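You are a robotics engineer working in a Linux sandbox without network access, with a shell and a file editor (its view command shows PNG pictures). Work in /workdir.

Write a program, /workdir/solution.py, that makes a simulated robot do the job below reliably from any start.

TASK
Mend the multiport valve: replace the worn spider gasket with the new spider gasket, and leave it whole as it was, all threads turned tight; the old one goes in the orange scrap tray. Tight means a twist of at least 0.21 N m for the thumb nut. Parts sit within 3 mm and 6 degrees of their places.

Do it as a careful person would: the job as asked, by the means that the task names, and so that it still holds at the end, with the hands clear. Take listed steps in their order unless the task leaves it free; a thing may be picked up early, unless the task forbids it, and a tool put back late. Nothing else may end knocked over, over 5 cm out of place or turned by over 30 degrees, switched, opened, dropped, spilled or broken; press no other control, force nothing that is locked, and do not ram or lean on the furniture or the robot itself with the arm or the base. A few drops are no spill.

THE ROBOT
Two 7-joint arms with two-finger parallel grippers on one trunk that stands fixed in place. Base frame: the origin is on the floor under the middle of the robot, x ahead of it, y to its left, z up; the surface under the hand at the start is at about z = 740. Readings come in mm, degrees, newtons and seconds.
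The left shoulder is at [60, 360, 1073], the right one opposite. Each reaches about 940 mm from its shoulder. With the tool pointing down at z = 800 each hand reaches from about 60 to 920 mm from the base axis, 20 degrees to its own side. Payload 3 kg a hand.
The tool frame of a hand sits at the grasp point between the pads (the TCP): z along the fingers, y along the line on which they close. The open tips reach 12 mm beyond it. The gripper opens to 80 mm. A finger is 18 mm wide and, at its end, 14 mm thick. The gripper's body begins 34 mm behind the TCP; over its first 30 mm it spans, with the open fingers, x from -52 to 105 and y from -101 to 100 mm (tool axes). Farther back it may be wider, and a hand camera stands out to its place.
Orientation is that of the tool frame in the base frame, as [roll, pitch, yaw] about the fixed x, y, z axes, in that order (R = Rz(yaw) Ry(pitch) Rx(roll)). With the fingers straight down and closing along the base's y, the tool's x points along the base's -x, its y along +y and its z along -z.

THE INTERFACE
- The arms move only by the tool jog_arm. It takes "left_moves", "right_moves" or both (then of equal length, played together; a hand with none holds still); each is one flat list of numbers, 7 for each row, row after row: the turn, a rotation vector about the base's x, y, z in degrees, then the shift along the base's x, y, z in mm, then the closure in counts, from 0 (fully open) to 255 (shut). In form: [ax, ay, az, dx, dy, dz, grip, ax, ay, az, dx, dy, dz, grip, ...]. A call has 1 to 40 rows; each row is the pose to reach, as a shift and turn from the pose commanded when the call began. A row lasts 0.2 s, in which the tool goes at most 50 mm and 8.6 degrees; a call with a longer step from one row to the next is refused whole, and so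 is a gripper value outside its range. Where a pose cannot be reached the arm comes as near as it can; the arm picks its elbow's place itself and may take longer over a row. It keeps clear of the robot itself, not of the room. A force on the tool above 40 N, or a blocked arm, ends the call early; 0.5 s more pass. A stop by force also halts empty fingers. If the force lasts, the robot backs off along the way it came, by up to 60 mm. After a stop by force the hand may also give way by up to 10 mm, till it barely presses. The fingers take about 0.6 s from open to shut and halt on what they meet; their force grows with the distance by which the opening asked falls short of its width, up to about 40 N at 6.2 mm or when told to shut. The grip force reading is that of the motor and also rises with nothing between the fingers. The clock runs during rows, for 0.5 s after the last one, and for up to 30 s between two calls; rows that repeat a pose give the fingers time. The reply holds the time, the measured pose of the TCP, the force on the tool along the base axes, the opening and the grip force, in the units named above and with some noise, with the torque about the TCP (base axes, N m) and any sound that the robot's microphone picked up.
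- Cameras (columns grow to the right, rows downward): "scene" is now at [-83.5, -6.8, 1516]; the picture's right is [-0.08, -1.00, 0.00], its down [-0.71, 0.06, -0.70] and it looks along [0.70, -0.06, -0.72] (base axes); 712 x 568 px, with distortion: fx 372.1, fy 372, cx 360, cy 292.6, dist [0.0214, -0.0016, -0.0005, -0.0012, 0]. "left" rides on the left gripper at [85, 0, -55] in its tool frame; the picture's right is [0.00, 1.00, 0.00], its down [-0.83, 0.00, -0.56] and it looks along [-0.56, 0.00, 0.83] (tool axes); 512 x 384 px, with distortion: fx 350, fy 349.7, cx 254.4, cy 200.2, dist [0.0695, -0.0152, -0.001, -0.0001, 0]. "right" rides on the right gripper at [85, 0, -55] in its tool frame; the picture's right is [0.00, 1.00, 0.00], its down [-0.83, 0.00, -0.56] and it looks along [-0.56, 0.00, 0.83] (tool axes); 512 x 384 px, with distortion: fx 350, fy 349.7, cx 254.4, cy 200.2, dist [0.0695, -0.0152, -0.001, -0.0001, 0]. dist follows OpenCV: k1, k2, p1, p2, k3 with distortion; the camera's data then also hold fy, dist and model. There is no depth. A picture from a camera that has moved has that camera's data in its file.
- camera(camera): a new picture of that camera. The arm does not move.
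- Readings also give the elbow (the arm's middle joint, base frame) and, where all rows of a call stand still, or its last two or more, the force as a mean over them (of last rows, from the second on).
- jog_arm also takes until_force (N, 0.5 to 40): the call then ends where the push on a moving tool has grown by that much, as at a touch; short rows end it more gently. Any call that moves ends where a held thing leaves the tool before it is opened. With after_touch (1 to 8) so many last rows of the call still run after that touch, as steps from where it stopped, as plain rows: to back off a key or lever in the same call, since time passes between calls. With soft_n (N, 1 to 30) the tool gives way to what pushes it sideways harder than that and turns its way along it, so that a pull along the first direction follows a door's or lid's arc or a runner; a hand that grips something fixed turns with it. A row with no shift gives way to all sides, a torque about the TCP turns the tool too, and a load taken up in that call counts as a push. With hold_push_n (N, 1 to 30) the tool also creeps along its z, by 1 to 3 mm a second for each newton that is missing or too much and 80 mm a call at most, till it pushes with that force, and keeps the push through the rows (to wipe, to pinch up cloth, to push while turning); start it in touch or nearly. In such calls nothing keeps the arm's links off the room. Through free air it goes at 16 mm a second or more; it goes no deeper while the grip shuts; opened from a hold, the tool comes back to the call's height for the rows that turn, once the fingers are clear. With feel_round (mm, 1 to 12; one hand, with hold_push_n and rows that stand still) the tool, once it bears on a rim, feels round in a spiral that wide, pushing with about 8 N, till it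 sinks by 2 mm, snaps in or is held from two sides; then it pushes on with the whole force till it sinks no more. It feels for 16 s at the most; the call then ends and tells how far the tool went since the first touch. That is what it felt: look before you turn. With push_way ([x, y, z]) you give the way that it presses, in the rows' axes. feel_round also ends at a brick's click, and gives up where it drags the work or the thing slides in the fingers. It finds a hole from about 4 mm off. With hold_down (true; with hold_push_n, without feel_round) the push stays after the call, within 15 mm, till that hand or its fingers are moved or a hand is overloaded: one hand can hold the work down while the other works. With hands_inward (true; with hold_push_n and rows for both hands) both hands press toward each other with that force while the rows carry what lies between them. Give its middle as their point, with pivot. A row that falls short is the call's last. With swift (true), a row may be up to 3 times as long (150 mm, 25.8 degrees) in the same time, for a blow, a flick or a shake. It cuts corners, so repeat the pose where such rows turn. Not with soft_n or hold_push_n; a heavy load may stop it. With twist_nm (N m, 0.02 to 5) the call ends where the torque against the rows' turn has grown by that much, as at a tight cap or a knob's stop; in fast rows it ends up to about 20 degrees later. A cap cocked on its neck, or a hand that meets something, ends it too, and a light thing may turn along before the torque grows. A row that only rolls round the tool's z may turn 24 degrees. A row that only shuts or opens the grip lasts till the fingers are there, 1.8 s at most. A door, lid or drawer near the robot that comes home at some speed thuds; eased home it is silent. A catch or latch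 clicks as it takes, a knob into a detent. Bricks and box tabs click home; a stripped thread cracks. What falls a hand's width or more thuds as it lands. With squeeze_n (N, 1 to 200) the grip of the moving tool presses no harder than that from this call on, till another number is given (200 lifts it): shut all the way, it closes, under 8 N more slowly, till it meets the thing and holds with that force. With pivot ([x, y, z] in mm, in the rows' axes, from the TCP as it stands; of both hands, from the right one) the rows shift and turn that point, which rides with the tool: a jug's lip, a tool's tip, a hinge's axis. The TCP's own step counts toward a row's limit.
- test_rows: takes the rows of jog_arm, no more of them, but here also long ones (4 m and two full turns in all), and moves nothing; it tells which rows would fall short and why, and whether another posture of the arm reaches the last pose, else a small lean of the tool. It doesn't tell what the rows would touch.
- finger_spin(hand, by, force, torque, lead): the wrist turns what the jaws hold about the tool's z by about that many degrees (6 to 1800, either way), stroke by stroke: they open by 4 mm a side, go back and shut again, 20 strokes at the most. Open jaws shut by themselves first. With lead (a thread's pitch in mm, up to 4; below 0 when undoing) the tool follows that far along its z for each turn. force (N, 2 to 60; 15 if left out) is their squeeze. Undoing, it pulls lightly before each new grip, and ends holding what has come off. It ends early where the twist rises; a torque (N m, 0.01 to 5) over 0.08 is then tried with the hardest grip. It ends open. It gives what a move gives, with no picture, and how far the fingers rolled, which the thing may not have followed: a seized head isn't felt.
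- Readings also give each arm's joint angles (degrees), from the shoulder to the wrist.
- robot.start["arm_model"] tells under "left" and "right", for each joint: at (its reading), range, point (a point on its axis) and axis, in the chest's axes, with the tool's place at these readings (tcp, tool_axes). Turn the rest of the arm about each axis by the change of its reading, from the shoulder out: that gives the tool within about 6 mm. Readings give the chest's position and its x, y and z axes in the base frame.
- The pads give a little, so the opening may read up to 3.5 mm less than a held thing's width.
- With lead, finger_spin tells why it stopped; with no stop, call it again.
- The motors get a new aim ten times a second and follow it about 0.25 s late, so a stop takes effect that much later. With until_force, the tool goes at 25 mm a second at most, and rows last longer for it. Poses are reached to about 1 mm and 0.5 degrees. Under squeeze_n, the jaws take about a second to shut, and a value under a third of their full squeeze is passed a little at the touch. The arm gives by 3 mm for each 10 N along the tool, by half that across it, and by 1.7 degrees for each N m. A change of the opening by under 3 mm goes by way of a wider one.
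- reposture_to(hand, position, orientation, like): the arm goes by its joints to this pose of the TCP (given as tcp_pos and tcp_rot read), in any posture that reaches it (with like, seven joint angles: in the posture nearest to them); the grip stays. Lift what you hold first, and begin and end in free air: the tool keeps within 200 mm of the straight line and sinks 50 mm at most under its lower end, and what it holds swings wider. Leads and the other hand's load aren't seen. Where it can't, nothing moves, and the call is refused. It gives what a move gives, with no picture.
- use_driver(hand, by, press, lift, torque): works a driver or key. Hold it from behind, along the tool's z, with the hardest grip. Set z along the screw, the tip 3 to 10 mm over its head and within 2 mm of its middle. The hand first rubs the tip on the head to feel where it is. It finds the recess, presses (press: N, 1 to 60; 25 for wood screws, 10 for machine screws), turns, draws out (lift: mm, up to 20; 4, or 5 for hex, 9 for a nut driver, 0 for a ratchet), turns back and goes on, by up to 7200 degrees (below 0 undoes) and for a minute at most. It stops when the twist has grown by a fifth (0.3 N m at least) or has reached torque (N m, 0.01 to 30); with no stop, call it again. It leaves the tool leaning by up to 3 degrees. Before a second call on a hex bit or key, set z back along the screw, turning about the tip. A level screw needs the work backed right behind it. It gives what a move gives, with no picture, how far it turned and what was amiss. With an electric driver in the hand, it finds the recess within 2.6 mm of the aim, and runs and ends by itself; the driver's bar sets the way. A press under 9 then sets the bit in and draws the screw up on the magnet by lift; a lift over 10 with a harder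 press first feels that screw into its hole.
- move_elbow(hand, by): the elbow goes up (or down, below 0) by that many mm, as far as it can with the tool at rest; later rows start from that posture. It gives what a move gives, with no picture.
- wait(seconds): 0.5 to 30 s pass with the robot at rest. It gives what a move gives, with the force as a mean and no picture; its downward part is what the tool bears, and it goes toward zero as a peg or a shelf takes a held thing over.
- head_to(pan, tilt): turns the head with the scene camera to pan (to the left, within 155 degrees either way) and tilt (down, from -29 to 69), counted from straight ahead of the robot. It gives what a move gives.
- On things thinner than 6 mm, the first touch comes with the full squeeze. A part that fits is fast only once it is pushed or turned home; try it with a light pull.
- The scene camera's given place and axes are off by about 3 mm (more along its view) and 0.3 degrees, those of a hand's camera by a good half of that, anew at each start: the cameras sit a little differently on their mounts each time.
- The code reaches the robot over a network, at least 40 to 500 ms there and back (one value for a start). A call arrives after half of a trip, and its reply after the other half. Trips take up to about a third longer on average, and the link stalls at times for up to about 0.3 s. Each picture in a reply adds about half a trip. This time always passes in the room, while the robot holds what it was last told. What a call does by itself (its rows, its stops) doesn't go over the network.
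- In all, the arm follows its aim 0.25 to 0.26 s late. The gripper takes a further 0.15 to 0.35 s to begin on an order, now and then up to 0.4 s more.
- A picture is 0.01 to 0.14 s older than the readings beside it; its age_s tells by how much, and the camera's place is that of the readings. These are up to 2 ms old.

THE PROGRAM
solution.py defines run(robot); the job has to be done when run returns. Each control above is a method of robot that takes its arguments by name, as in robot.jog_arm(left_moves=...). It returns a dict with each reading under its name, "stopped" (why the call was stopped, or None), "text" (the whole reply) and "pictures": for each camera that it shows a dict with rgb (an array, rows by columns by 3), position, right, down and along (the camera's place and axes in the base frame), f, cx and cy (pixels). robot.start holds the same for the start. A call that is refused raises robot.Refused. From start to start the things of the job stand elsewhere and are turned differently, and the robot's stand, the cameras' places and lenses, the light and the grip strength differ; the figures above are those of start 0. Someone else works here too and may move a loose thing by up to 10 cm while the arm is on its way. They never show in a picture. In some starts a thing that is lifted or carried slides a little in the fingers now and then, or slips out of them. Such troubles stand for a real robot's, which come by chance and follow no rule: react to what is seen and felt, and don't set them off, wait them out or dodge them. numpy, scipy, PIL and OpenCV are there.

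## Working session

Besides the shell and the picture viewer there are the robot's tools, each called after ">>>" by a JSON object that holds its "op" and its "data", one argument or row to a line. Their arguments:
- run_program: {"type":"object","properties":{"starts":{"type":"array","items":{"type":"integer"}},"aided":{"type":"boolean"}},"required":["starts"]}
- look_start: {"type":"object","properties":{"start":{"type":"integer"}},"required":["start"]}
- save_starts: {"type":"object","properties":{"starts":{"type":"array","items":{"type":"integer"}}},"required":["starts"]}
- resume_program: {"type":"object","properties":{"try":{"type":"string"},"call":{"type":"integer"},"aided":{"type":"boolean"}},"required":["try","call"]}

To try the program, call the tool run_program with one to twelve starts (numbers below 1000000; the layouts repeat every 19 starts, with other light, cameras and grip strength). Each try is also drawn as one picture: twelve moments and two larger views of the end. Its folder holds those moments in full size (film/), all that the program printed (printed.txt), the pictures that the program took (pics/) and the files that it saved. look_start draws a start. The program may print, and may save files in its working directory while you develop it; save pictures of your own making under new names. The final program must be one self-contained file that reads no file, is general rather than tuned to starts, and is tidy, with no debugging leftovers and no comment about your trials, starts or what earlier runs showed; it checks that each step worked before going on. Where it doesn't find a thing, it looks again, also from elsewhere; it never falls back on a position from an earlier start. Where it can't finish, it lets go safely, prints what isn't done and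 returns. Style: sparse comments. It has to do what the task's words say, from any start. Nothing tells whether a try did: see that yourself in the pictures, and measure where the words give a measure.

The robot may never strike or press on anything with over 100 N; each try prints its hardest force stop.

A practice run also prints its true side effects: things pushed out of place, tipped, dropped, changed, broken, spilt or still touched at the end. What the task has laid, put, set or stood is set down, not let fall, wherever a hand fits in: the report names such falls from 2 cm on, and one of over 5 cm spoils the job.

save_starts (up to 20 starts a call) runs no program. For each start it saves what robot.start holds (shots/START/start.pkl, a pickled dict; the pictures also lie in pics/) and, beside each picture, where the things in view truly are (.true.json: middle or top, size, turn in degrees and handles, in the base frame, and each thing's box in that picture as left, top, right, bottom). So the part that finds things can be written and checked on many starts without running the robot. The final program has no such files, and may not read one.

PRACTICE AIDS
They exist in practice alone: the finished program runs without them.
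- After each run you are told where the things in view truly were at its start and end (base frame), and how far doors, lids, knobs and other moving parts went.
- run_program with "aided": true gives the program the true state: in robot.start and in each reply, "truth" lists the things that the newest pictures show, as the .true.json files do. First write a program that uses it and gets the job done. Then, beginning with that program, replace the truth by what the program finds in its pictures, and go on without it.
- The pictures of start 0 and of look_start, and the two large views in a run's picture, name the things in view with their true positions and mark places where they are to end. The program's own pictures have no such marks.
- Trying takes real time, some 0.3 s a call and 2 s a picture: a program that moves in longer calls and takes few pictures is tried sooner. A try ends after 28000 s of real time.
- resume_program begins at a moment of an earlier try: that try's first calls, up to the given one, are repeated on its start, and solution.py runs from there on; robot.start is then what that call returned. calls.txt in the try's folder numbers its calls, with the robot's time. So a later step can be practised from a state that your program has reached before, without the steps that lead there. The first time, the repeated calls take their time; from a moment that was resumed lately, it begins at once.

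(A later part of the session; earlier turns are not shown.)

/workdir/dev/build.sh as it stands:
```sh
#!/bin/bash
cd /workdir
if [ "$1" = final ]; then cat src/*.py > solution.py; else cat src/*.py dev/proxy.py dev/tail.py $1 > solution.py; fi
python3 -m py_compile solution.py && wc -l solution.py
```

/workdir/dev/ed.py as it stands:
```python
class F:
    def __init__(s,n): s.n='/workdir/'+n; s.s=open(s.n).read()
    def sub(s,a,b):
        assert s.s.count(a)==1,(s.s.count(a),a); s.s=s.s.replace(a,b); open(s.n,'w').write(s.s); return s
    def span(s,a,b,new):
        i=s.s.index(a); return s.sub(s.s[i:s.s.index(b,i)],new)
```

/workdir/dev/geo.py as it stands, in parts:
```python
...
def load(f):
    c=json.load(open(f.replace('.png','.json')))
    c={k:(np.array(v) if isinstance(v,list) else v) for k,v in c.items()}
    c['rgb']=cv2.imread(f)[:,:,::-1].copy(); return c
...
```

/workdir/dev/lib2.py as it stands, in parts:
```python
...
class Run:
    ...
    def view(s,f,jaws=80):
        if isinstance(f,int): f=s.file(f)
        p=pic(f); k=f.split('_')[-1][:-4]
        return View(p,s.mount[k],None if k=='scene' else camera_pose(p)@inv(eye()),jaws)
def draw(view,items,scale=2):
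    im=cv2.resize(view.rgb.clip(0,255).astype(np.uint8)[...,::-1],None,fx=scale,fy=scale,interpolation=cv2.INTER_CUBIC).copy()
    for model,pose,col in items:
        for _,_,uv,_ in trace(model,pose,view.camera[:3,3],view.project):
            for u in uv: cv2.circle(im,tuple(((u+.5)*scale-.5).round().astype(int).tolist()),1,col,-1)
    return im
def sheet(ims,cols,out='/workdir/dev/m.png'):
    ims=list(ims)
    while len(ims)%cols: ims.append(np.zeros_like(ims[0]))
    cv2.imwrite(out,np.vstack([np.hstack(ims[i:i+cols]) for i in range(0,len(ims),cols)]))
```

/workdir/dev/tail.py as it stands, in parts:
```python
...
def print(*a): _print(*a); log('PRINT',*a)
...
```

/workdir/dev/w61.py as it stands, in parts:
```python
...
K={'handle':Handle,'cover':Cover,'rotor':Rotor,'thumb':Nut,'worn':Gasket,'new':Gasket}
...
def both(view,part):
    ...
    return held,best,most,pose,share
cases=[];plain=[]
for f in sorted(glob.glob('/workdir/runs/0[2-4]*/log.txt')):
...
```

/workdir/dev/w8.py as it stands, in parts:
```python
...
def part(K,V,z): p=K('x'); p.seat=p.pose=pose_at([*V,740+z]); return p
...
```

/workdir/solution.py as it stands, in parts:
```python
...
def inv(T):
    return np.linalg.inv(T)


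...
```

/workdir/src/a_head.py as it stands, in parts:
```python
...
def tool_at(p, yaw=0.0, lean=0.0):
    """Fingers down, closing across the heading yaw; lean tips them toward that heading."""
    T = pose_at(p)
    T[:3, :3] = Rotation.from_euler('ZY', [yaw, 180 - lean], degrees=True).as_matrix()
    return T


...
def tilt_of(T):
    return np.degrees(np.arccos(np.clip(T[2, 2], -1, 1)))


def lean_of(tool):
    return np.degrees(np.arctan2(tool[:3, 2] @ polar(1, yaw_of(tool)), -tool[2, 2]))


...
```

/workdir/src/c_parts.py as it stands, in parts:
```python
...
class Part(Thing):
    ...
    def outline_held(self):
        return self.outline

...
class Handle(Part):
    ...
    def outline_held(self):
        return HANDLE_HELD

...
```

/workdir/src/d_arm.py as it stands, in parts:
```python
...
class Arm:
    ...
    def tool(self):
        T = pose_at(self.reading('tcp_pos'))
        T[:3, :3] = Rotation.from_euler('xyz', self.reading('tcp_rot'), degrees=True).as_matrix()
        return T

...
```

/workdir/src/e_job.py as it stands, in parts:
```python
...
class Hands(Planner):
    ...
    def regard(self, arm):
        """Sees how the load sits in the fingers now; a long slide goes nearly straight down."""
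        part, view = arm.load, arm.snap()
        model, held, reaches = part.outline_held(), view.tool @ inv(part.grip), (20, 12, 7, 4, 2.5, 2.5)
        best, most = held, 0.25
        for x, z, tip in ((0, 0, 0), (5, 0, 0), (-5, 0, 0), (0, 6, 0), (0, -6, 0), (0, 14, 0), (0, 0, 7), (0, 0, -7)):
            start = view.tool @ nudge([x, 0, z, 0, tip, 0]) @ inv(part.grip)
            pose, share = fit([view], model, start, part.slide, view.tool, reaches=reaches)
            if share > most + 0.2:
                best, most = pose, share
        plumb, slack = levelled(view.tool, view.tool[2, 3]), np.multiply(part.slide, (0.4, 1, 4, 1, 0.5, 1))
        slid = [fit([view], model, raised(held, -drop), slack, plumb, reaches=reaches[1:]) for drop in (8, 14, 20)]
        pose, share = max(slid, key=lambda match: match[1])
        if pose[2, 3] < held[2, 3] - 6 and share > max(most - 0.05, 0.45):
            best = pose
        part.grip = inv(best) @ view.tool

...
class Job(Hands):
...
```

```bash
cd /workdir; python3 - <<'E'
import glob,os
for s,a in (('803',315),('807',318),('798',175),('801',195),('806',190)):
    L=[l.split() for l in open(f'runs/050_start{s}/calls.txt')]
    P=sorted(os.path.basename(f)[:-4] for f in glob.glob(f'runs/050_start{s}/pics/*.png'))[3:]
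    t=0;out=[]
    for l in L:
        out.append(f"{l[0]}:{float(l[1])-t:.1f}"+('' if l[3]=='jog_arm' else f'[{P.pop(0)}]' if l[3]=='camera' else l[3][0].upper())); t=float(l[1])
    print('\n',s,' '.join(out[a:a+(150 if s in('801','806') else 70)]))
E
```

```text
 803 316:1.4 317:0.2[368_left] 318:4.7 319:0.1[370_left] 320:8.1 321:0.1[372_left] 322:1.1 323:1.0 324:2.4 325:1.5 326:1.4 327:8.7 328:2.6 329:0.1[380_left] 330:1.6 331:1.0 332:2.6 333:1.5 334:0.8 335:2.3 336:1.4 337:1.2 338:3.3 339:0.1[391_left] 340:10.0 341:0.1[393_left] 342:8.4 343:0.1[395_left] 344:9.0 345:0.1[397_left] 346:2.9 347:0.1[399_left] 348:4.8 349:0.1[401_left] 350:5.8 351:0.1[403_left] 352:9.5 353:0.1[406_left] 354:7.7 355:0.1[408_left] 356:4.3 357:0.1[410_left] 358:9.8 359:0.1[412_left] 360:4.8 361:1.1H 362:0.1[415_scene] 363:9.0 364:2.2 365:0.1[418_left] 366:10.0 367:0.2[420_left] 368:8.1 369:0.1[422_left] 370:9.9 371:0.1[424_left] 372:8.1 373:0.1[426_left] 374:9.2 375:1.4H 376:0.1[430_scene] 377:9.7 378:3.0 379:0.1[433_left] 380:10.1 381:0.1[435_left] 382:8.2 383:0.1[437_left] 384:9.9 385:0.2[439_left]

 807 319:1.4 320:0.1[369_right] 321:4.1 322:0.1[371_right] 323:1.9 324:0.2[373_right] 325:3.9 326:0.1[376_right] 327:1.2 328:2.2 329:2.0 330:1.4 331:6.9 332:0.1[382_right] 333:2.0 334:1.1 335:1.0 336:1.9 337:17.3 338:1.2 339:1.7 340:0.1[390_right] 341:2.1 342:1.0 343:1.1 344:2.4 345:17.2 346:1.3 347:1.6 348:0.1[399_right] 349:1.9 350:1.0 351:1.0 352:2.4 353:17.3 354:1.2 355:1.4T 356:8.5 357:3.7 358:1.5 359:1.2 360:8.2 361:0.1[413_right] 362:15.9 363:0.1[415_right] 364:1.5 365:0.2[417_right] 366:3.3 367:0.1[419_right] 368:1.1 369:2.5 370:2.2 371:1.4 372:8.7 373:1.1 374:0.1[426_right] 375:2.1 376:1.0 377:3.1 378:1.4 379:1.5 380:0.1[433_right] 381:1.6 382:1.2 383:4.5

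 798 176:2.1 177:18.3 178:1.5 179:1.7 180:1.7 181:0.4[223_right] 182:6.9 183:0.4[226_right] 184:14.3 185:0.4[228_right] 186:1.6 187:1.6 188:7.3 189:0.4[232_right] 190:14.6 191:0.4[235_right] 192:3.2 193:0.4[237_right] 194:2.4 195:0.4[239_right] 196:4.1 197:0.4[241_right] 198:4.9 199:1.3 200:2.9 201:1.5 202:2.1 203:1.8 204:0.4[248_right] 205:2.3 206:1.3 207:2.2 208:16.3 209:1.4 210:1.5 211:1.7 212:0.3[257_right] 213:6.1 214:0.4[259_right] 215:4.3 216:0.3[261_right] 217:1.5 218:1.3 219:2.4 220:2.2 221:1.6 222:8.8 223:0.4[268_right] 224:2.4 225:1.2 226:6.7 227:1.5 228:1.4 229:0.4[275_right] 230:4.3 231:0.4[277_right] 232:3.8 233:0.4[279_right] 234:1.5 235:1.3 236:2.7 237:1.7 238:1.6 239:6.7 240:0.4[286_right] 241:2.2 242:1.3 243:1.2 244:1.9 245:5.4

 801 196:8.0 197:0.1[239_right] 198:1.9 199:1.0 200:6.4 201:1.2 202:1.2 203:0.1[245_right] 204:3.4 205:0.1[248_right] 206:3.8 207:0.1[250_right] 208:1.1 209:2.1 210:1.4 211:1.4 212:5.7 213:0.0[256_right] 214:1.8 215:1.1 216:0.9 217:2.0 218:1.7 219:0.9 220:3.4 221:3.1 222:5.0 223:3.2 224:5.0 225:3.2 226:4.8 227:3.2 228:5.0 229:3.2 230:5.0 231:3.3 232:4.9 233:5.6 234:5.0 235:2.4 236:2.6 237:1.4 238:1.4 239:1.5 240:0.1[285_right] 241:4.3 242:3.6 243:0.1[288_left] 244:3.6 245:0.1[291_left] 246:1.0 247:1.0 248:2.4 249:1.4 250:1.4 251:5.9 252:0.1[298_left] 253:1.9 254:1.0 255:1.0 256:2.0 257:1.4 258:0.8 259:3.7 260:3.2 261:5.0 262:3.2 263:4.8 264:3.2 265:5.0 266:3.2 267:4.9 268:3.2 269:4.8 270:3.2 271:5.0 272:5.6 273:5.0 274:2.4 275:3.0 276:1.4 277:1.4 278:1.4 279:0.1[327_left] 280:5.1 281:3.4 282:0.1[330_right] 283:3.0 284:0.0[332_right] 285:1.1 286:1.0 287:2.4 288:1.4 289:1.3 290:5.7 291:0.1[339_right] 292:1.7 293:1.0 294:1.0 295:1.9 296:1.6 297:0.8 298:4.0 299:3.2 300:5.0 301:3.2 302:5.0 303:3.2 304:4.8 305:3.2 306:4.6 307:3.2 308:5.2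 309:3.2 310:5.0 311:5.6 312:4.9 313:2.6 314:2.8 315:1.3 316:1.4 317:1.9 318:1.4 319:0.1[369_right] 320:4.9 321:0.1[371_right] 322:4.2 323:0.1[373_right] 324:2.3 325:1.4 326:1.5 327:7.8 328:0.1[379_right] 329:1.8 330:1.0 331:1.6 332:2.8 333:1.3 334:1.4 335:1.4 336:0.1[387_right] 337:1.4 338:1.2 339:4.5

 806 191:1.0 192:6.7 193:1.3 194:1.3 195:0.2[237_right] 196:4.6 197:0.1[239_right] 198:3.2 199:0.1[241_right] 200:1.2 201:1.1 202:2.5 203:1.5 204:1.4 205:7.0 206:0.2[249_right] 207:1.8 208:1.1 209:2.0 210:1.8 211:0.9 212:3.5 213:3.3 214:5.1 215:3.3 216:5.0 217:3.5 218:5.1 219:3.3 220:5.1 221:3.4 222:4.9 223:3.3 224:5.1 225:5.7 226:5.0 227:2.7 228:2.7 229:1.5 230:1.5 231:1.5 232:1.4 233:1.5 234:0.2[279_right] 235:4.8 236:3.4 237:0.1[282_left] 238:4.2 239:0.1[284_left] 240:1.2 241:2.3 242:1.4 243:1.5 244:6.2 245:0.1[291_left] 246:2.1 247:2.0 248:1.5 249:0.9 250:3.3 251:3.3 252:4.9 253:3.3 254:5.1 255:3.2 256:4.9 257:3.3 258:5.1 259:3.3 260:5.0 261:3.3 262:5.1 263:5.7 264:5.0 265:2.6 266:3.1 267:1.5 268:1.8 269:1.5 270:0.2[317_left] 271:4.9 272:3.6 273:0.1[321_right] 274:3.7 275:0.2[323_right] 276:1.2 277:2.5 278:1.4 279:1.5 280:5.7 281:0.2[329_right] 282:2.1 283:1.0 284:1.9 285:7.8 286:1.5 287:0.9 288:4.1 289:3.3 290:4.8 291:3.3 292:5.2 293:3.2 294:5.1 295:3.3 296:4.9 297:3.2 298:5.3 299:3.4 300:4.9 301:5.6 302:4.9 303:2.5 304:3.0 305:1.5 306:1.5 307:1.5 308:0.2[358_right] 309:5.8 310:0.2[360_right] 311:3.6 312:0.1[362_right] 313:1.2 314:1.1 315:2.3 316:2.0 317:1.5 318:8.7 319:2.1 320:0.1[370_right] 321:2.1 322:1.1 323:1.1 324:1.6 325:3.5 326:1.4 327:1.5 328:1.4 329:0.2[380_right] 330:1.6 331:1.3 332:4.9
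```

```bash
cd /workdir; python3 - <<'E'
s=open('dev/w61.py').read()
s=s[:s.index('cases=[]')]+'''
ims=[]
for name,n,key in (('050_start803',380,'thumb'),('050_start807',382,'handle'),('050_start807',390,'handle'),('050_start807',426,'handle'),('050_start806',370,'handle'),('050_start801',379,'handle')):
    r=Run(name); part=K[key](key); v=r.view(n,part.width); part.grip=tool_at(*part.grips[0],round(lean_of(v.tool)/30)*30)
    held,best,most,pose,share=both(v,part); drop=held[2,3]-pose[2,3]; take=drop>6 and share>max(most-.05,.45)
    print(name,n,key,v.tool[:3,3],'lean',round(lean_of(v.tool),1),f'old q {most:.2f}',best[:3,3]-held[:3,3],f'tilt {tilt_of(best):.1f} | new q {share:.2f}',pose[:3,3]-held[:3,3],f'tilt {tilt_of(pose):.1f}','TAKE' if take else '')
    ims.append(draw(v,[(part.outline_held(),best,(0,255,0)),(part.outline_held(),pose,(0,255,255))]))
sheet(ims,3)
'''
open('dev/w62.py','w').write(s)
E
python3 dev/w62.py
```

```text
050_start803 380 thumb [871.2  37.6 898.6] lean -29.4 old q 0.73 [ 3.1 -1.5 -0.5] tilt 0.0 | new q 0.72 [  0.4  -0.1 -10.6] tilt 0.2 TAKE
050_start807 382 handle [ 730.9 -108.5  929.7] lean 0.4 old q 0.94 [-0.5 -0.1 -0. ] tilt 0.6 | new q 0.74 [ 4.  -0.2 -0.6] tilt 3.9 
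050_start807 390 handle [ 721.2 -107.8  928.8] lean -1.0 old q 0.94 [-0.5 -0.1 -0. ] tilt 2.1 | new q 0.68 [-0.1 -1.  -5. ] tilt 1.3 
050_start807 426 handle [ 729.7 -109.4  930.9] lean 0.3 old q 0.99 [-0.9 -0.1 -0.5] tilt 0.0 | new q 0.75 [ 0.2 -1.1 -6.1] tilt 0.6 
050_start806 370 handle [683.8  -9.8 930.8] lean -0.0 old q 0.96 [-3.9 -0.4 -0.1] tilt 0.0 | new q 0.80 [ 3.5 -1.  -3.8] tilt 2.8 
050_start801 379 handle [ 677.5 -107.7  930.9] lean 0.2 old q 0.96 [-0.9 -0.1 -1.2] tilt 0.0 | new q 0.96 [-0.8 -0.1 -1.4] tilt 0.0 
```

View /workdir/dev/m.png

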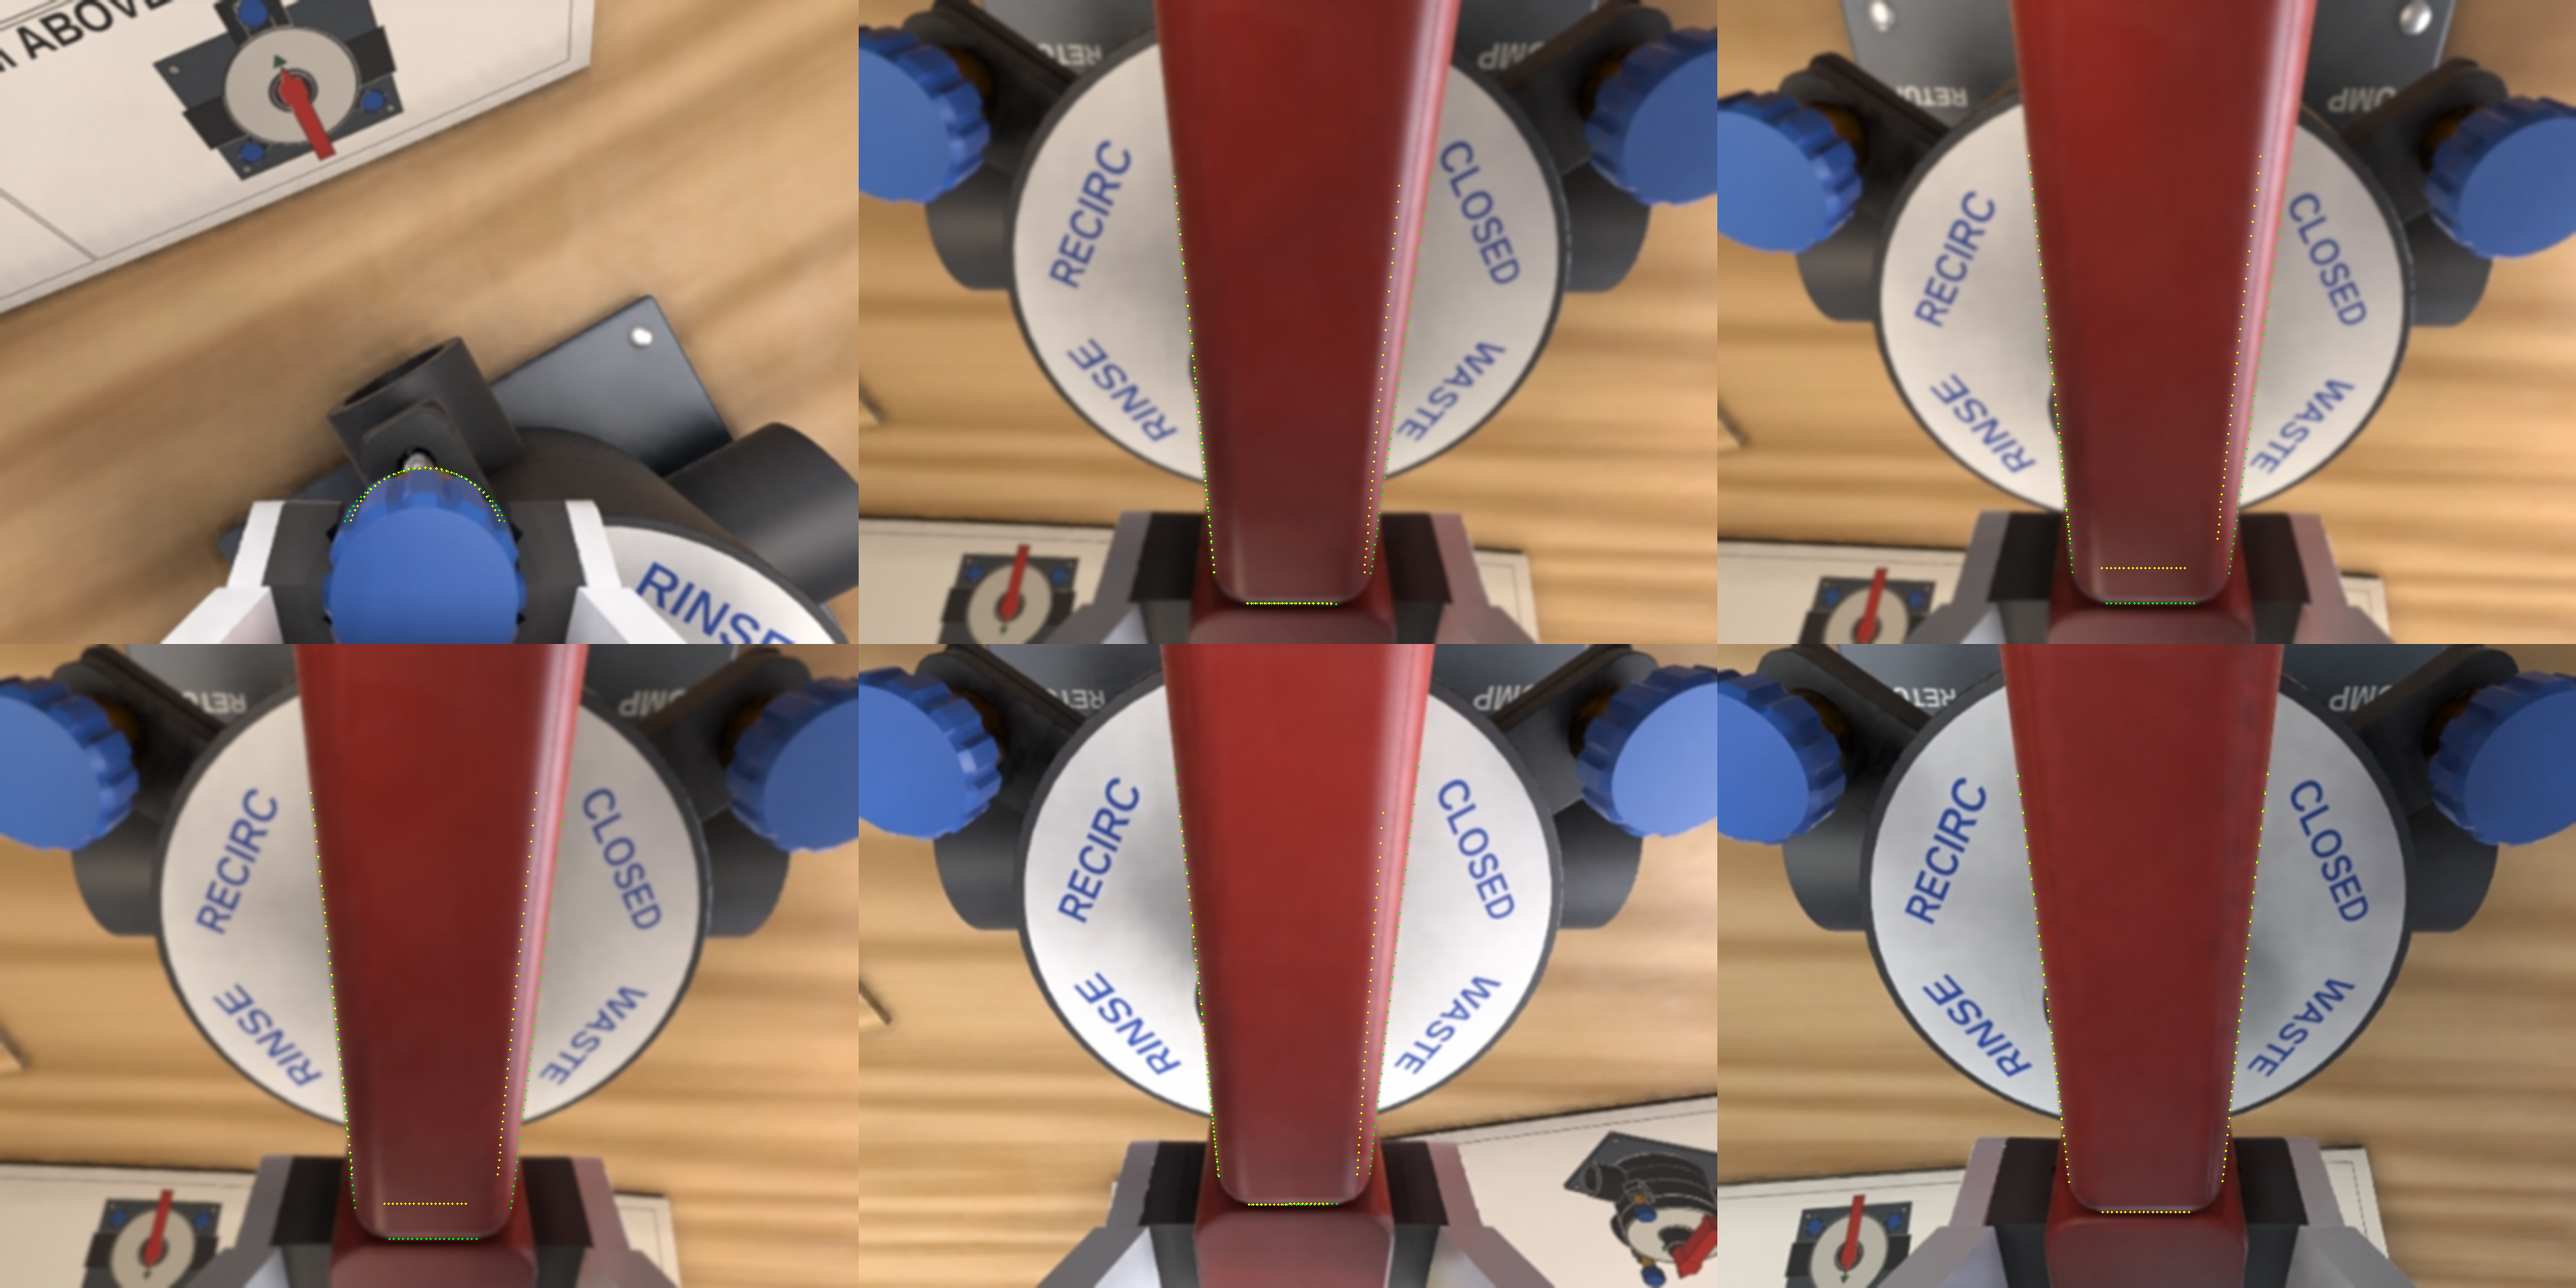

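```bash
cd /workdir; python3 - <<'E'
import sys; sys.path.insert(0,'dev')
from ed import F
F('src/e_job.py').sub("""        if pose[2, 3] < held[2, 3] - 6 and share > max(most - 0.05, 0.45):
""","""        seen_aslant = lean_of(view.tool) > -15
        if seen_aslant and pose[2, 3] < held[2, 3] - 9 and share > max(most - 0.05, 0.6):
""")
E
dev/build.sh final; awk 'length>120' solution.py; cp solution.py old/solution_051.py
cat > dev/w63.py <<'E'
exec(open('/workdir/dev/lib2.py').read())
K={'handle':Handle,'thumb':Nut}
class A:
    def snap(s): return s.v
for name,n,key in (('050_start803',380,'thumb'),('050_start807',382,'handle'),('049_start784',183,'thumb'),('049_start784',212,'thumb'),('049_start787',384,'handle')):
    a=A(); part=a.load=K[key](key); a.v=v=Run(name).view(n,part.width); g=part.grip=tool_at(*part.grips[0],round(lean_of(v.tool)/30)*30)
    Job.regard(None,a); print(name,n,(v.tool@inv(part.grip)-v.tool@inv(g))[:3,3])
E
python3 dev/w63.py
```

```text
1745 solution.py
050_start803 380 [ 3.1 -1.5 -0.5]
050_start807 382 [-0.5 -0.1 -0. ]
049_start784 183 [  0.    0.2 -16.3]
049_start784 212 [ 1.   0.8 -1.3]
049_start787 384 [  1.9  -0.2 -13.3]
```

>>> {"op": "run_program", "data": {
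  "starts": [808,809,810,811,812,813,814,815,821,822,823,824]
}}

```text
start 808: the program ran to its end; ended at 984 s after 336 calls; force stops 0; side effects: none; picture: runs/051_start808/film.png
truly, at the start (base frame, mm): new spider gasket middle [743.0, -555.0, 763.0], turned -77.0 degrees; valve cover middle [696.0, -110.0, 851.0], turned -90.0 degrees; valve handle middle [644.0, -110.0, 887.0], turned -90.0 degrees; thumb nut middle [772.0, -110.0, 853.0], turned -90.0 degrees; thumb nut middle [627.0, -35.0, 853.0], turned -90.0 degrees; thumb nut middle [627.0, -186.0, 853.0], turned -90.0 degrees; scrap top [700.0, 290.0, 744.0], turned -90.0 degrees
truly, at the end (base frame, mm): valve cover middle [697.0, -110.0, 851.0], turned -90.0 degrees; valve handle middle [643.0, -111.0, 888.0], turned -90.0 degrees; thumb nut middle [772.0, -110.0, 853.0], turned 106.0 degrees; thumb nut middle [627.0, -35.0, 853.0], turned 104.0 degrees; thumb nut middle [627.0, -186.0, 853.0], turned 127.0 degrees; worn spider gasket middle [699.0, 289.0, 747.0], turned -90.0 degrees; scrap top [700.0, 290.0, 744.0], turned -90.0 degrees
Trouble: the handle has slipped out.

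start 809: the program ran to its end; ended at 945 s after 348 calls; force stops 0; side effects: none; picture: runs/051_start809/film.png
truly, at the start (base frame, mm): new spider gasket middle [767.0, -448.0, 763.0], turned -60.0 degrees; valve cover middle [696.0, -60.0, 851.0], turned -90.0 degrees; valve handle middle [644.0, -60.0, 887.0], turned -90.0 degrees; thumb nut middle [772.0, -60.0, 853.0], turned -90.0 degrees; thumb nut middle [627.0, 15.0, 853.0], turned -90.0 degrees; thumb nut middle [627.0, -136.0, 853.0], turned -90.0 degrees; scrap top [700.0, 340.0, 744.0], turned -90.0 degrees
truly, at the end (base frame, mm): valve cover middle [696.0, -59.0, 851.0], turned -90.0 degrees; valve handle middle [644.0, -61.0, 888.0], turned -90.0 degrees; thumb nut middle [772.0, -60.0, 853.0], turned 93.0 degrees; thumb nut middle [627.0, 15.0, 853.0], turned 90.0 degrees; thumb nut middle [627.0, -136.0, 853.0], turned 110.0 degrees; worn spider gasket middle [699.0, 339.0, 747.0], turned -90.0 degrees; scrap top [700.0, 339.0, 744.0], turned -90.0 degrees

start 810: the program ran to its end; ended at 622 s after 192 calls; force stops 1, the hardest at 40 N; side effects: mv nut on the floor; picture: runs/051_start810/film.png
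truly, at the start (base frame, mm): new spider gasket middle [783.0, -326.0, 763.0], turned -80.0 degrees; valve cover middle [796.0, -60.0, 851.0], turned -90.0 degrees; valve handle middle [744.0, -60.0, 887.0], turned -90.0 degrees; thumb nut middle [872.0, -60.0, 853.0], turned -90.0 degrees; thumb nut middle [727.0, 15.0, 853.0], turned -90.0 degrees; thumb nut middle [727.0, -136.0, 853.0], turned -90.0 degrees; scrap top [800.0, 340.0, 744.0], turned -90.0 degrees
truly, at the end (base frame, mm): new spider gasket middle [783.0, -326.0, 763.0], turned -80.0 degrees; valve rotor middle [780.0, -61.0, 849.0], turned -90.0 degrees; valve cover middle [796.0, -60.0, 851.0], turned -90.0 degrees; valve handle middle [657.0, 102.0, 752.0], turned 0.0 degrees; thumb nut middle [778.0, -461.0, 757.0], turned -86.0 degrees; thumb nut middle [738.0, 118.0, 757.0], turned 148.0 degrees; thumb nut middle [425.0, 75.0, 13.0], turned 63.0 degrees; scrap top [800.0, 340.0, 744.0], turned -90.0 degrees
Trouble: the thumb nut 3 has slipped out.
Stopped: the thumb nut 3 is not found. Not done: take off the thumb nut 3, take off the cover, take off the rotor, scrap the worn gasket, put on the new gasket, put on the rotor, put on the cover, put on the thumb nut 3, put on the thumb nut 2, put on the thumb nut 1, put on the handle.

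start 811: the program ran to its end; ended at 1071 s after 337 calls; force stops 0; side effects: mv nut on the floor; picture: runs/051_start811/film.png
truly, at the start (base frame, mm): new spider gasket middle [837.0, -473.0, 763.0], turned -122.0 degrees; valve cover middle [796.0, -110.0, 851.0], turned -90.0 degrees; valve handle middle [744.0, -110.0, 887.0], turned -90.0 degrees; thumb nut middle [872.0, -110.0, 853.0], turned -90.0 degrees; thumb nut middle [727.0, -35.0, 853.0], turned -90.0 degrees; thumb nut middle [727.0, -186.0, 853.0], turned -90.0 degrees; scrap top [800.0, 290.0, 744.0], turned -90.0 degrees; orange scrap tray middle [800.0, 290.0, 752.0], turned -90.0 degrees
truly, at the end (base frame, mm): valve rotor middle [780.0, -111.0, 849.0], turned -90.0 degrees; valve cover middle [797.0, -111.0, 851.0], turned -90.0 degrees; valve handle middle [692.0, -453.0, 752.0], turned 0.0 degrees; thumb nut middle [721.0, 61.0, 757.0], turned -32.0 degrees; thumb nut middle [770.0, 120.0, 757.0], turned 171.0 degrees; thumb nut middle [494.0, 161.0, 13.0], turned 171.0 degrees; worn spider gasket middle [798.0, 290.0, 747.0], turned -91.0 degrees; scrap top [800.0, 290.0, 744.0], turned -90.0 degrees
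Trouble: the cover is no longer where it was.
Trouble: the thumb nut 3 has slipped out.
Stopped: the thumb nut 3 is not found. Not done: put on the thumb nut 3, put on the thumb nut 2, put on the thumb nut 1, put on the handle.

start 812: the program ran to its end; ended at 926 s after 333 calls; force stops 0; side effects: none; picture: runs/051_start812/film.png
truly, at the start (base frame, mm): new spider gasket middle [781.0, -551.0, 763.0], turned -54.0 degrees; valve cover middle [696.0, -160.0, 851.0], turned -90.0 degrees; valve handle middle [644.0, -160.0, 887.0], turned -90.0 degrees; thumb nut middle [772.0, -160.0, 853.0], turned -90.0 degrees; thumb nut middle [627.0, -85.0, 853.0], turned -90.0 degrees; thumb nut middle [627.0, -235.0, 853.0], turned -90.0 degrees; scrap top [700.0, 240.0, 744.0], turned -90.0 degrees; orange scrap tray middle [700.0, 240.0, 752.0], turned -90.0 degrees
truly, at the end (base frame, mm): valve cover middle [696.0, -160.0, 851.0], turned -90.0 degrees; valve handle middle [643.0, -160.0, 888.0], turned -90.0 degrees; thumb nut middle [772.0, -160.0, 853.0], turned 103.0 degrees; thumb nut middle [627.0, -85.0, 853.0], turned 100.0 degrees; thumb nut middle [627.0, -235.0, 853.0], turned 105.0 degrees; worn spider gasket middle [698.0, 239.0, 747.0], turned -90.0 degrees; scrap top [700.0, 240.0, 744.0], turned -90.0 degrees

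start 813: the program ran to its end; ended at 1015 s after 366 calls; force stops 0; side effects: none; picture: runs/051_start813/film.png
truly, at the start (base frame, mm): new spider gasket middle [761.0, -419.0, 763.0], turned -96.0 degrees; valve cover middle [746.0, -110.0, 851.0], turned -90.0 degrees; valve handle middle [694.0, -110.0, 887.0], turned -90.0 degrees; thumb nut middle [822.0, -110.0, 853.0], turned -90.0 degrees; thumb nut middle [677.0, -35.0, 853.0], turned -90.0 degrees; thumb nut middle [677.0, -185.0, 853.0], turned -90.0 degrees; scrap top [750.0, 290.0, 744.0], turned -90.0 degrees
truly, at the end (base frame, mm): valve cover middle [747.0, -110.0, 851.0], turned -90.0 degrees; valve handle middle [693.0, -110.0, 888.0], turned -90.0 degrees; thumb nut middle [822.0, -110.0, 853.0], turned 110.0 degrees; thumb nut middle [677.0, -35.0, 853.0], turned 46.0 degrees; thumb nut middle [677.0, -185.0, 853.0], turned 94.0 degrees; worn spider gasket middle [748.0, 291.0, 747.0], turned -90.0 degrees; scrap top [751.0, 290.0, 744.0], turned -90.0 degrees
Trouble: the rotor does not sit right.

start 814: the program ran to its end; ended at 1059 s after 365 calls; force stops 0; side effects: none; picture: runs/051_start814/film.png
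truly, at the start (base frame, mm): new spider gasket middle [778.0, -493.0, 763.0], turned -72.0 degrees; valve cover middle [746.0, -110.0, 851.0], turned -90.0 degrees; valve handle middle [694.0, -110.0, 887.0], turned -90.0 degrees; thumb nut middle [822.0, -110.0, 853.0], turned -90.0 degrees; thumb nut middle [677.0, -35.0, 853.0], turned -90.0 degrees; thumb nut middle [677.0, -185.0, 853.0], turned -90.0 degrees; scrap top [750.0, 290.0, 744.0], turned -90.0 degrees; orange scrap tray middle [750.0, 290.0, 752.0], turned -90.0 degrees
truly, at the end (base frame, mm): valve cover middle [746.0, -111.0, 851.0], turned -90.0 degrees; valve handle middle [694.0, -110.0, 888.0], turned -90.0 degrees; thumb nut middle [822.0, -110.0, 853.0], turned 105.0 degrees; thumb nut middle [677.0, -35.0, 853.0], turned 101.0 degrees; thumb nut middle [677.0, -185.0, 853.0], turned 111.0 degrees; worn spider gasket middle [749.0, 289.0, 747.0], turned -90.0 degrees; scrap top [750.0, 290.0, 744.0], turned -90.0 degrees
Trouble: the cover has slipped out.
Trouble: the cover has slipped out.

start 815: the program ran to its end; ended at 997 s after 354 calls; force stops 0; side effects: none; picture: runs/051_start815/film.png
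truly, at the start (base frame, mm): new spider gasket middle [753.0, -397.0, 763.0], turned -123.0 degrees; valve cover middle [697.0, 40.0, 851.0], turned -90.0 degrees; valve handle middle [644.0, 40.0, 887.0], turned -90.0 degrees; thumb nut middle [772.0, 40.0, 853.0], turned -90.0 degrees; thumb nut middle [627.0, 115.0, 853.0], turned -90.0 degrees; thumb nut middle [627.0, -36.0, 853.0], turned -90.0 degrees; scrap top [700.0, 440.0, 744.0], turned -90.0 degrees
truly, at the end (base frame, mm): valve cover middle [697.0, 41.0, 851.0], turned -90.0 degrees; valve handle middle [643.0, 41.0, 888.0], turned -90.0 degrees; thumb nut middle [772.0, 40.0, 853.0], turned 109.0 degrees; thumb nut middle [627.0, 115.0, 853.0], turned 114.0 degrees; thumb nut middle [627.0, -36.0, 853.0], turned 109.0 degrees; worn spider gasket middle [700.0, 438.0, 747.0], turned -18.0 degrees; scrap top [700.0, 440.0, 744.0], turned -90.0 degrees
Trouble: the thumb nut 3 is stuck.

start 821: the program ran to its end; ended at 1226 s after 417 calls; force stops 0; side effects: none; picture: runs/051_start821/film.png
truly, at the start (base frame, mm): new spider gasket middle [814.0, -385.0, 763.0], turned -103.0 degrees; valve cover middle [796.0, -110.0, 851.0], turned -90.0 degrees; valve handle middle [744.0, -110.0, 887.0], turned -90.0 degrees; thumb nut middle [872.0, -110.0, 853.0], turned -90.0 degrees; thumb nut middle [727.0, -35.0, 853.0], turned -90.0 degrees; thumb nut middle [727.0, -186.0, 853.0], turned -90.0 degrees; scrap top [800.0, 290.0, 744.0], turned -90.0 degrees; gasket board middle [814.0, -385.0, 750.0], turned -103.0 degrees
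truly, at the end (base frame, mm): valve cover middle [796.0, -110.0, 851.0], turned -90.0 degrees; valve handle middle [744.0, -110.0, 888.0], turned -90.0 degrees; thumb nut middle [872.0, -110.0, 853.0], turned 9.0 degrees; thumb nut middle [727.0, -35.0, 853.0], turned 168.0 degrees; thumb nut middle [727.0, -186.0, 853.0], turned 106.0 degrees; worn spider gasket middle [800.0, 291.0, 747.0], turned -90.0 degrees; scrap top [801.0, 290.0, 744.0], turned -90.0 degrees
Trouble: the thumb nut 2 is no longer where it was.

start 822: the program ran to its end; ended at 1268 s after 460 calls; force stops 0; side effects: none; picture: runs/051_start822/film.png
truly, at the start (base frame, mm): new spider gasket middle [797.0, -276.0, 763.0], turned -82.0 degrees; valve cover middle [797.0, 40.0, 851.0], turned -90.0 degrees; valve handle middle [744.0, 40.0, 887.0], turned -90.0 degrees; thumb nut middle [872.0, 40.0, 853.0], turned -90.0 degrees; thumb nut middle [727.0, 115.0, 853.0], turned -90.0 degrees; thumb nut middle [727.0, -36.0, 853.0], turned -90.0 degrees; scrap top [800.0, 440.0, 744.0], turned -90.0 degrees; gasket board middle [796.0, -276.0, 750.0], turned -82.0 degrees
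truly, at the end (base frame, mm): valve cover middle [797.0, 40.0, 851.0], turned -90.0 degrees; valve handle middle [744.0, 40.0, 888.0], turned -90.0 degrees; thumb nut middle [872.0, 40.0, 853.0], turned 5.0 degrees; thumb nut middle [727.0, 115.0, 853.0], turned -138.0 degrees; thumb nut middle [727.0, -36.0, 853.0], turned 112.0 degrees; worn spider gasket middle [800.0, 439.0, 747.0], turned -18.0 degrees; scrap top [800.0, 440.0, 744.0], turned -90.0 degrees
Trouble: the rotor does not sit right.

start 823: the program ran to its end; ended at 689 s after 193 calls; force stops 0; side effects: mv handle on the floor; picture: runs/051_start823/film.png
truly, at the start (base frame, mm): new spider gasket middle [837.0, -289.0, 763.0], turned -104.0 degrees; valve cover middle [697.0, 40.0, 851.0], turned -90.0 degrees; valve handle middle [644.0, 40.0, 887.0], turned -90.0 degrees; thumb nut middle [772.0, 40.0, 853.0], turned -90.0 degrees; thumb nut middle [627.0, 115.0, 853.0], turned -90.0 degrees; thumb nut middle [627.0, -36.0, 853.0], turned -90.0 degrees; scrap top [700.0, 440.0, 744.0], turned -90.0 degrees
truly, at the end (base frame, mm): new spider gasket middle [837.0, -289.0, 763.0], turned -104.0 degrees; valve rotor middle [680.0, 40.0, 849.0], turned -90.0 degrees; valve cover middle [697.0, 40.0, 851.0], turned -90.0 degrees; valve handle middle [310.0, 76.0, 12.0], turned -28.0 degrees; thumb nut middle [772.0, 40.0, 853.0], turned -90.0 degrees; thumb nut middle [627.0, 115.0, 853.0], turned -90.0 degrees; thumb nut middle [627.0, -36.0, 853.0], turned -90.0 degrees; scrap top [700.0, 440.0, 744.0], turned -90.0 degrees
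Trouble: the handle has slipped out.
Stopped: the handle is not found. Not done: take off the handle, take off the thumb nut 1, take off the thumb nut 2, take off the thumb nut 3, take off the cover, take off the rotor, scrap the worn gasket, put on the new gasket, put on the rotor, put on the cover, put on the thumb nut 3, put on the thumb nut 2, put on the thumb nut 1, put on the handle.

start 824: the program ran to its end; ended at 1176 s after 414 calls; force stops 0; side effects: none; picture: runs/051_start824/film.png
truly, at the start (base frame, mm): new spider gasket middle [688.0, -323.0, 763.0], turned -115.0 degrees; valve cover middle [747.0, 40.0, 851.0], turned -90.0 degrees; valve handle middle [694.0, 40.0, 887.0], turned -90.0 degrees; thumb nut middle [822.0, 40.0, 853.0], turned -90.0 degrees; thumb nut middle [677.0, 115.0, 853.0], turned -90.0 degrees; thumb nut middle [677.0, -36.0, 853.0], turned -90.0 degrees; scrap top [750.0, 440.0, 744.0], turned -90.0 degrees
truly, at the end (base frame, mm): valve cover middle [746.0, 40.0, 851.0], turned -90.0 degrees; valve handle middle [694.0, 40.0, 887.0], turned -90.0 degrees; thumb nut middle [822.0, 40.0, 853.0], turned -5.0 degrees; thumb nut middle [677.0, 115.0, 853.0], turned 95.0 degrees; thumb nut middle [677.0, -36.0, 853.0], turned 8.0 degrees; worn spider gasket middle [749.0, 440.0, 747.0], turned -18.0 degrees; scrap top [750.0, 440.0, 744.0], turned -90.0 degrees
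Trouble: the handle has slipped out.
```

```bash
cd /workdir; cat > dev/w64.py <<'E'
import glob,os,json,cv2,numpy as np
ims=[]
for s,a,b in (('810',118,140),('811',262,285),('823',24,75)):
    L=[l.split() for l in open(f'runs/051_start{s}/calls.txt')]
    P=sorted(glob.glob(f'runs/051_start{s}/pics/*.png'))[3:]
    t=0;out=[]
    for l in L:
        x=''
        if l[3]=='camera':
            f=P.pop(0); d=json.load(open(f[:-4]+'.json')); p=np.array(d['position']); al=np.array(d['along']); q=p+al*(740-p[2])/al[2]
            x=f'[{os.path.basename(f)[:5]} {q[:2].round().astype(int).tolist()} d{np.linalg.norm(q-p):.0f}]'
        elif l[3]!='jog_arm': x=l[3][0].upper()
        out.append(f"{l[0]}:{float(l[1])-t:.1f}"+x); t=float(l[1])
    k=[i for i,o in enumerate(out) if 'd380' in o or 'd379' in o or 'd381' in o]
    k0=next(i for i in k if i>(230 if s=='811' else 0))
    print('\n',s,' '.join(out[k0-10:k0+(95 if s=='823' else 6)]))
E
python3 dev/w64.py
```

```text
 810 123:1.3 124:1.2 125:2.6 126:1.4 127:1.2 128:7.5 129:0.1[166_r [698, -185] d378] 130:3.6 131:0.1[168_r [866, -183] d378] 132:9.3 133:0.0[171_r [531, -183] d379] 134:9.4 135:0.1[173_r [781, -37] d380] 136:9.5 137:0.1[175_r [755, 123] d256] 138:2.9

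 811 241:0.4[287_r [661, 94] d134] 242:1.5 243:1.3 244:2.7 245:1.6 246:1.7 247:4.7 248:1.5 249:1.5 250:8.6 251:0.3[297_r [690, -1] d381] 252:10.2 253:0.4[300_r [812, 138] d272] 254:8.2 255:0.3[302_r [861, 0] d381] 256:10.0

 823 27:4.3 28:5.1 29:1.2 30:2.5 31:2.0 32:1.7 33:2.6 34:1.3 35:1.4 36:9.0 37:0.2[049_l [683, 131] d379] 38:29.6 39:0.2[052_l [879, 79] d358] 40:3.3 41:0.3[054_l [856, 168] d357] 42:5.0 43:0.2[057_l [802, 22] d359] 44:5.9 45:0.2[059_l [854, 132] d379] 46:29.7 47:0.2[062_l [1059, 130] d464] 48:3.0 49:0.2[064_l [511, 130] d379] 50:22.1 51:0.3[067_l [636, 86] d454] 52:3.0 53:0.3[069_l [614, 241] d456] 54:4.8 55:0.3[071_l [501, 7] d456] 56:3.0 57:0.2[074_l [380, 111] d456] 58:2.6 59:0.1[076_l [773, 279] d380] 60:25.2 61:0.2[079_l [841, 387] d326] 62:3.3 63:0.2[081_l [799, 445] d324] 64:5.0 65:0.2[083_l [799, 327] d324] 66:3.2 67:0.2[085_l [729, 345] d324] 68:6.7 69:0.2[088_l [601, 277] d382] 70:22.5 71:0.2[091_l [748, 341] d356] 72:3.2 73:0.3[093_l [697, 415] d356] 74:5.0 75:0.2[095_l [689, 265] d354] 76:3.3 77:0.2[097_l [600, 291] d355] 78:6.2 79:0.2[100_l [598, -17] d381] 80:27.2 81:0.2[103_l [701, -30] d453] 82:3.2 83:0.3[105_l [692, 127] d453] 84:5.0 85:0.3[107_l [559, -92] d453] 86:3.2 87:0.2[109_l [451, 24] d453] 88:2.7 89:0.2[111_l [773, -16] d381] 90:27.5 91:0.2[114_l [1031, -105] d557] 92:4.6 93:1.2H 94:0.2[117_s [611, 0] d1040] 95:9.2 96:0.2[119_l [749, 522] d383] 97:15.2 98:0.2[122_l [657, 462] d254] 99:3.4 100:0.2[124_l [637, 484] d256] 101:5.1 102:0.2[126_l [644, 437] d255] 103:3.2 104:0.2[128_l [615, 442] d255] 105:2.6 106:0.2[130_l [682, 522] d382] 107:15.5 108:0.2[133_l [658, 458] d262] 109:3.2 110:0.3[135_l [637, 484] d263] 111:5.1 112:0.2[137_l [644, 429] d262] 113:3.2 114:0.2[139_l [611, 432] d263] 115:2.6 116:0.2[141_l [658, 522] d381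] 117:16.1 118:0.2[144_l [808, 464] d288] 119:3.2 120:0.2[146_l [773, 500] d287] 121:5.0 122:0.2[148_l [781, 422] d285] 123:3.3 124:0.2[150_l [734, 429] d286] 125:4.8 126:1.5H 127:0.3[153_s [538, 328] d1040] 128:9.2 129:0.3[155_l [728, 526] d381] 130:16.0 131:0.2[158_l [660, 464] d259]
```

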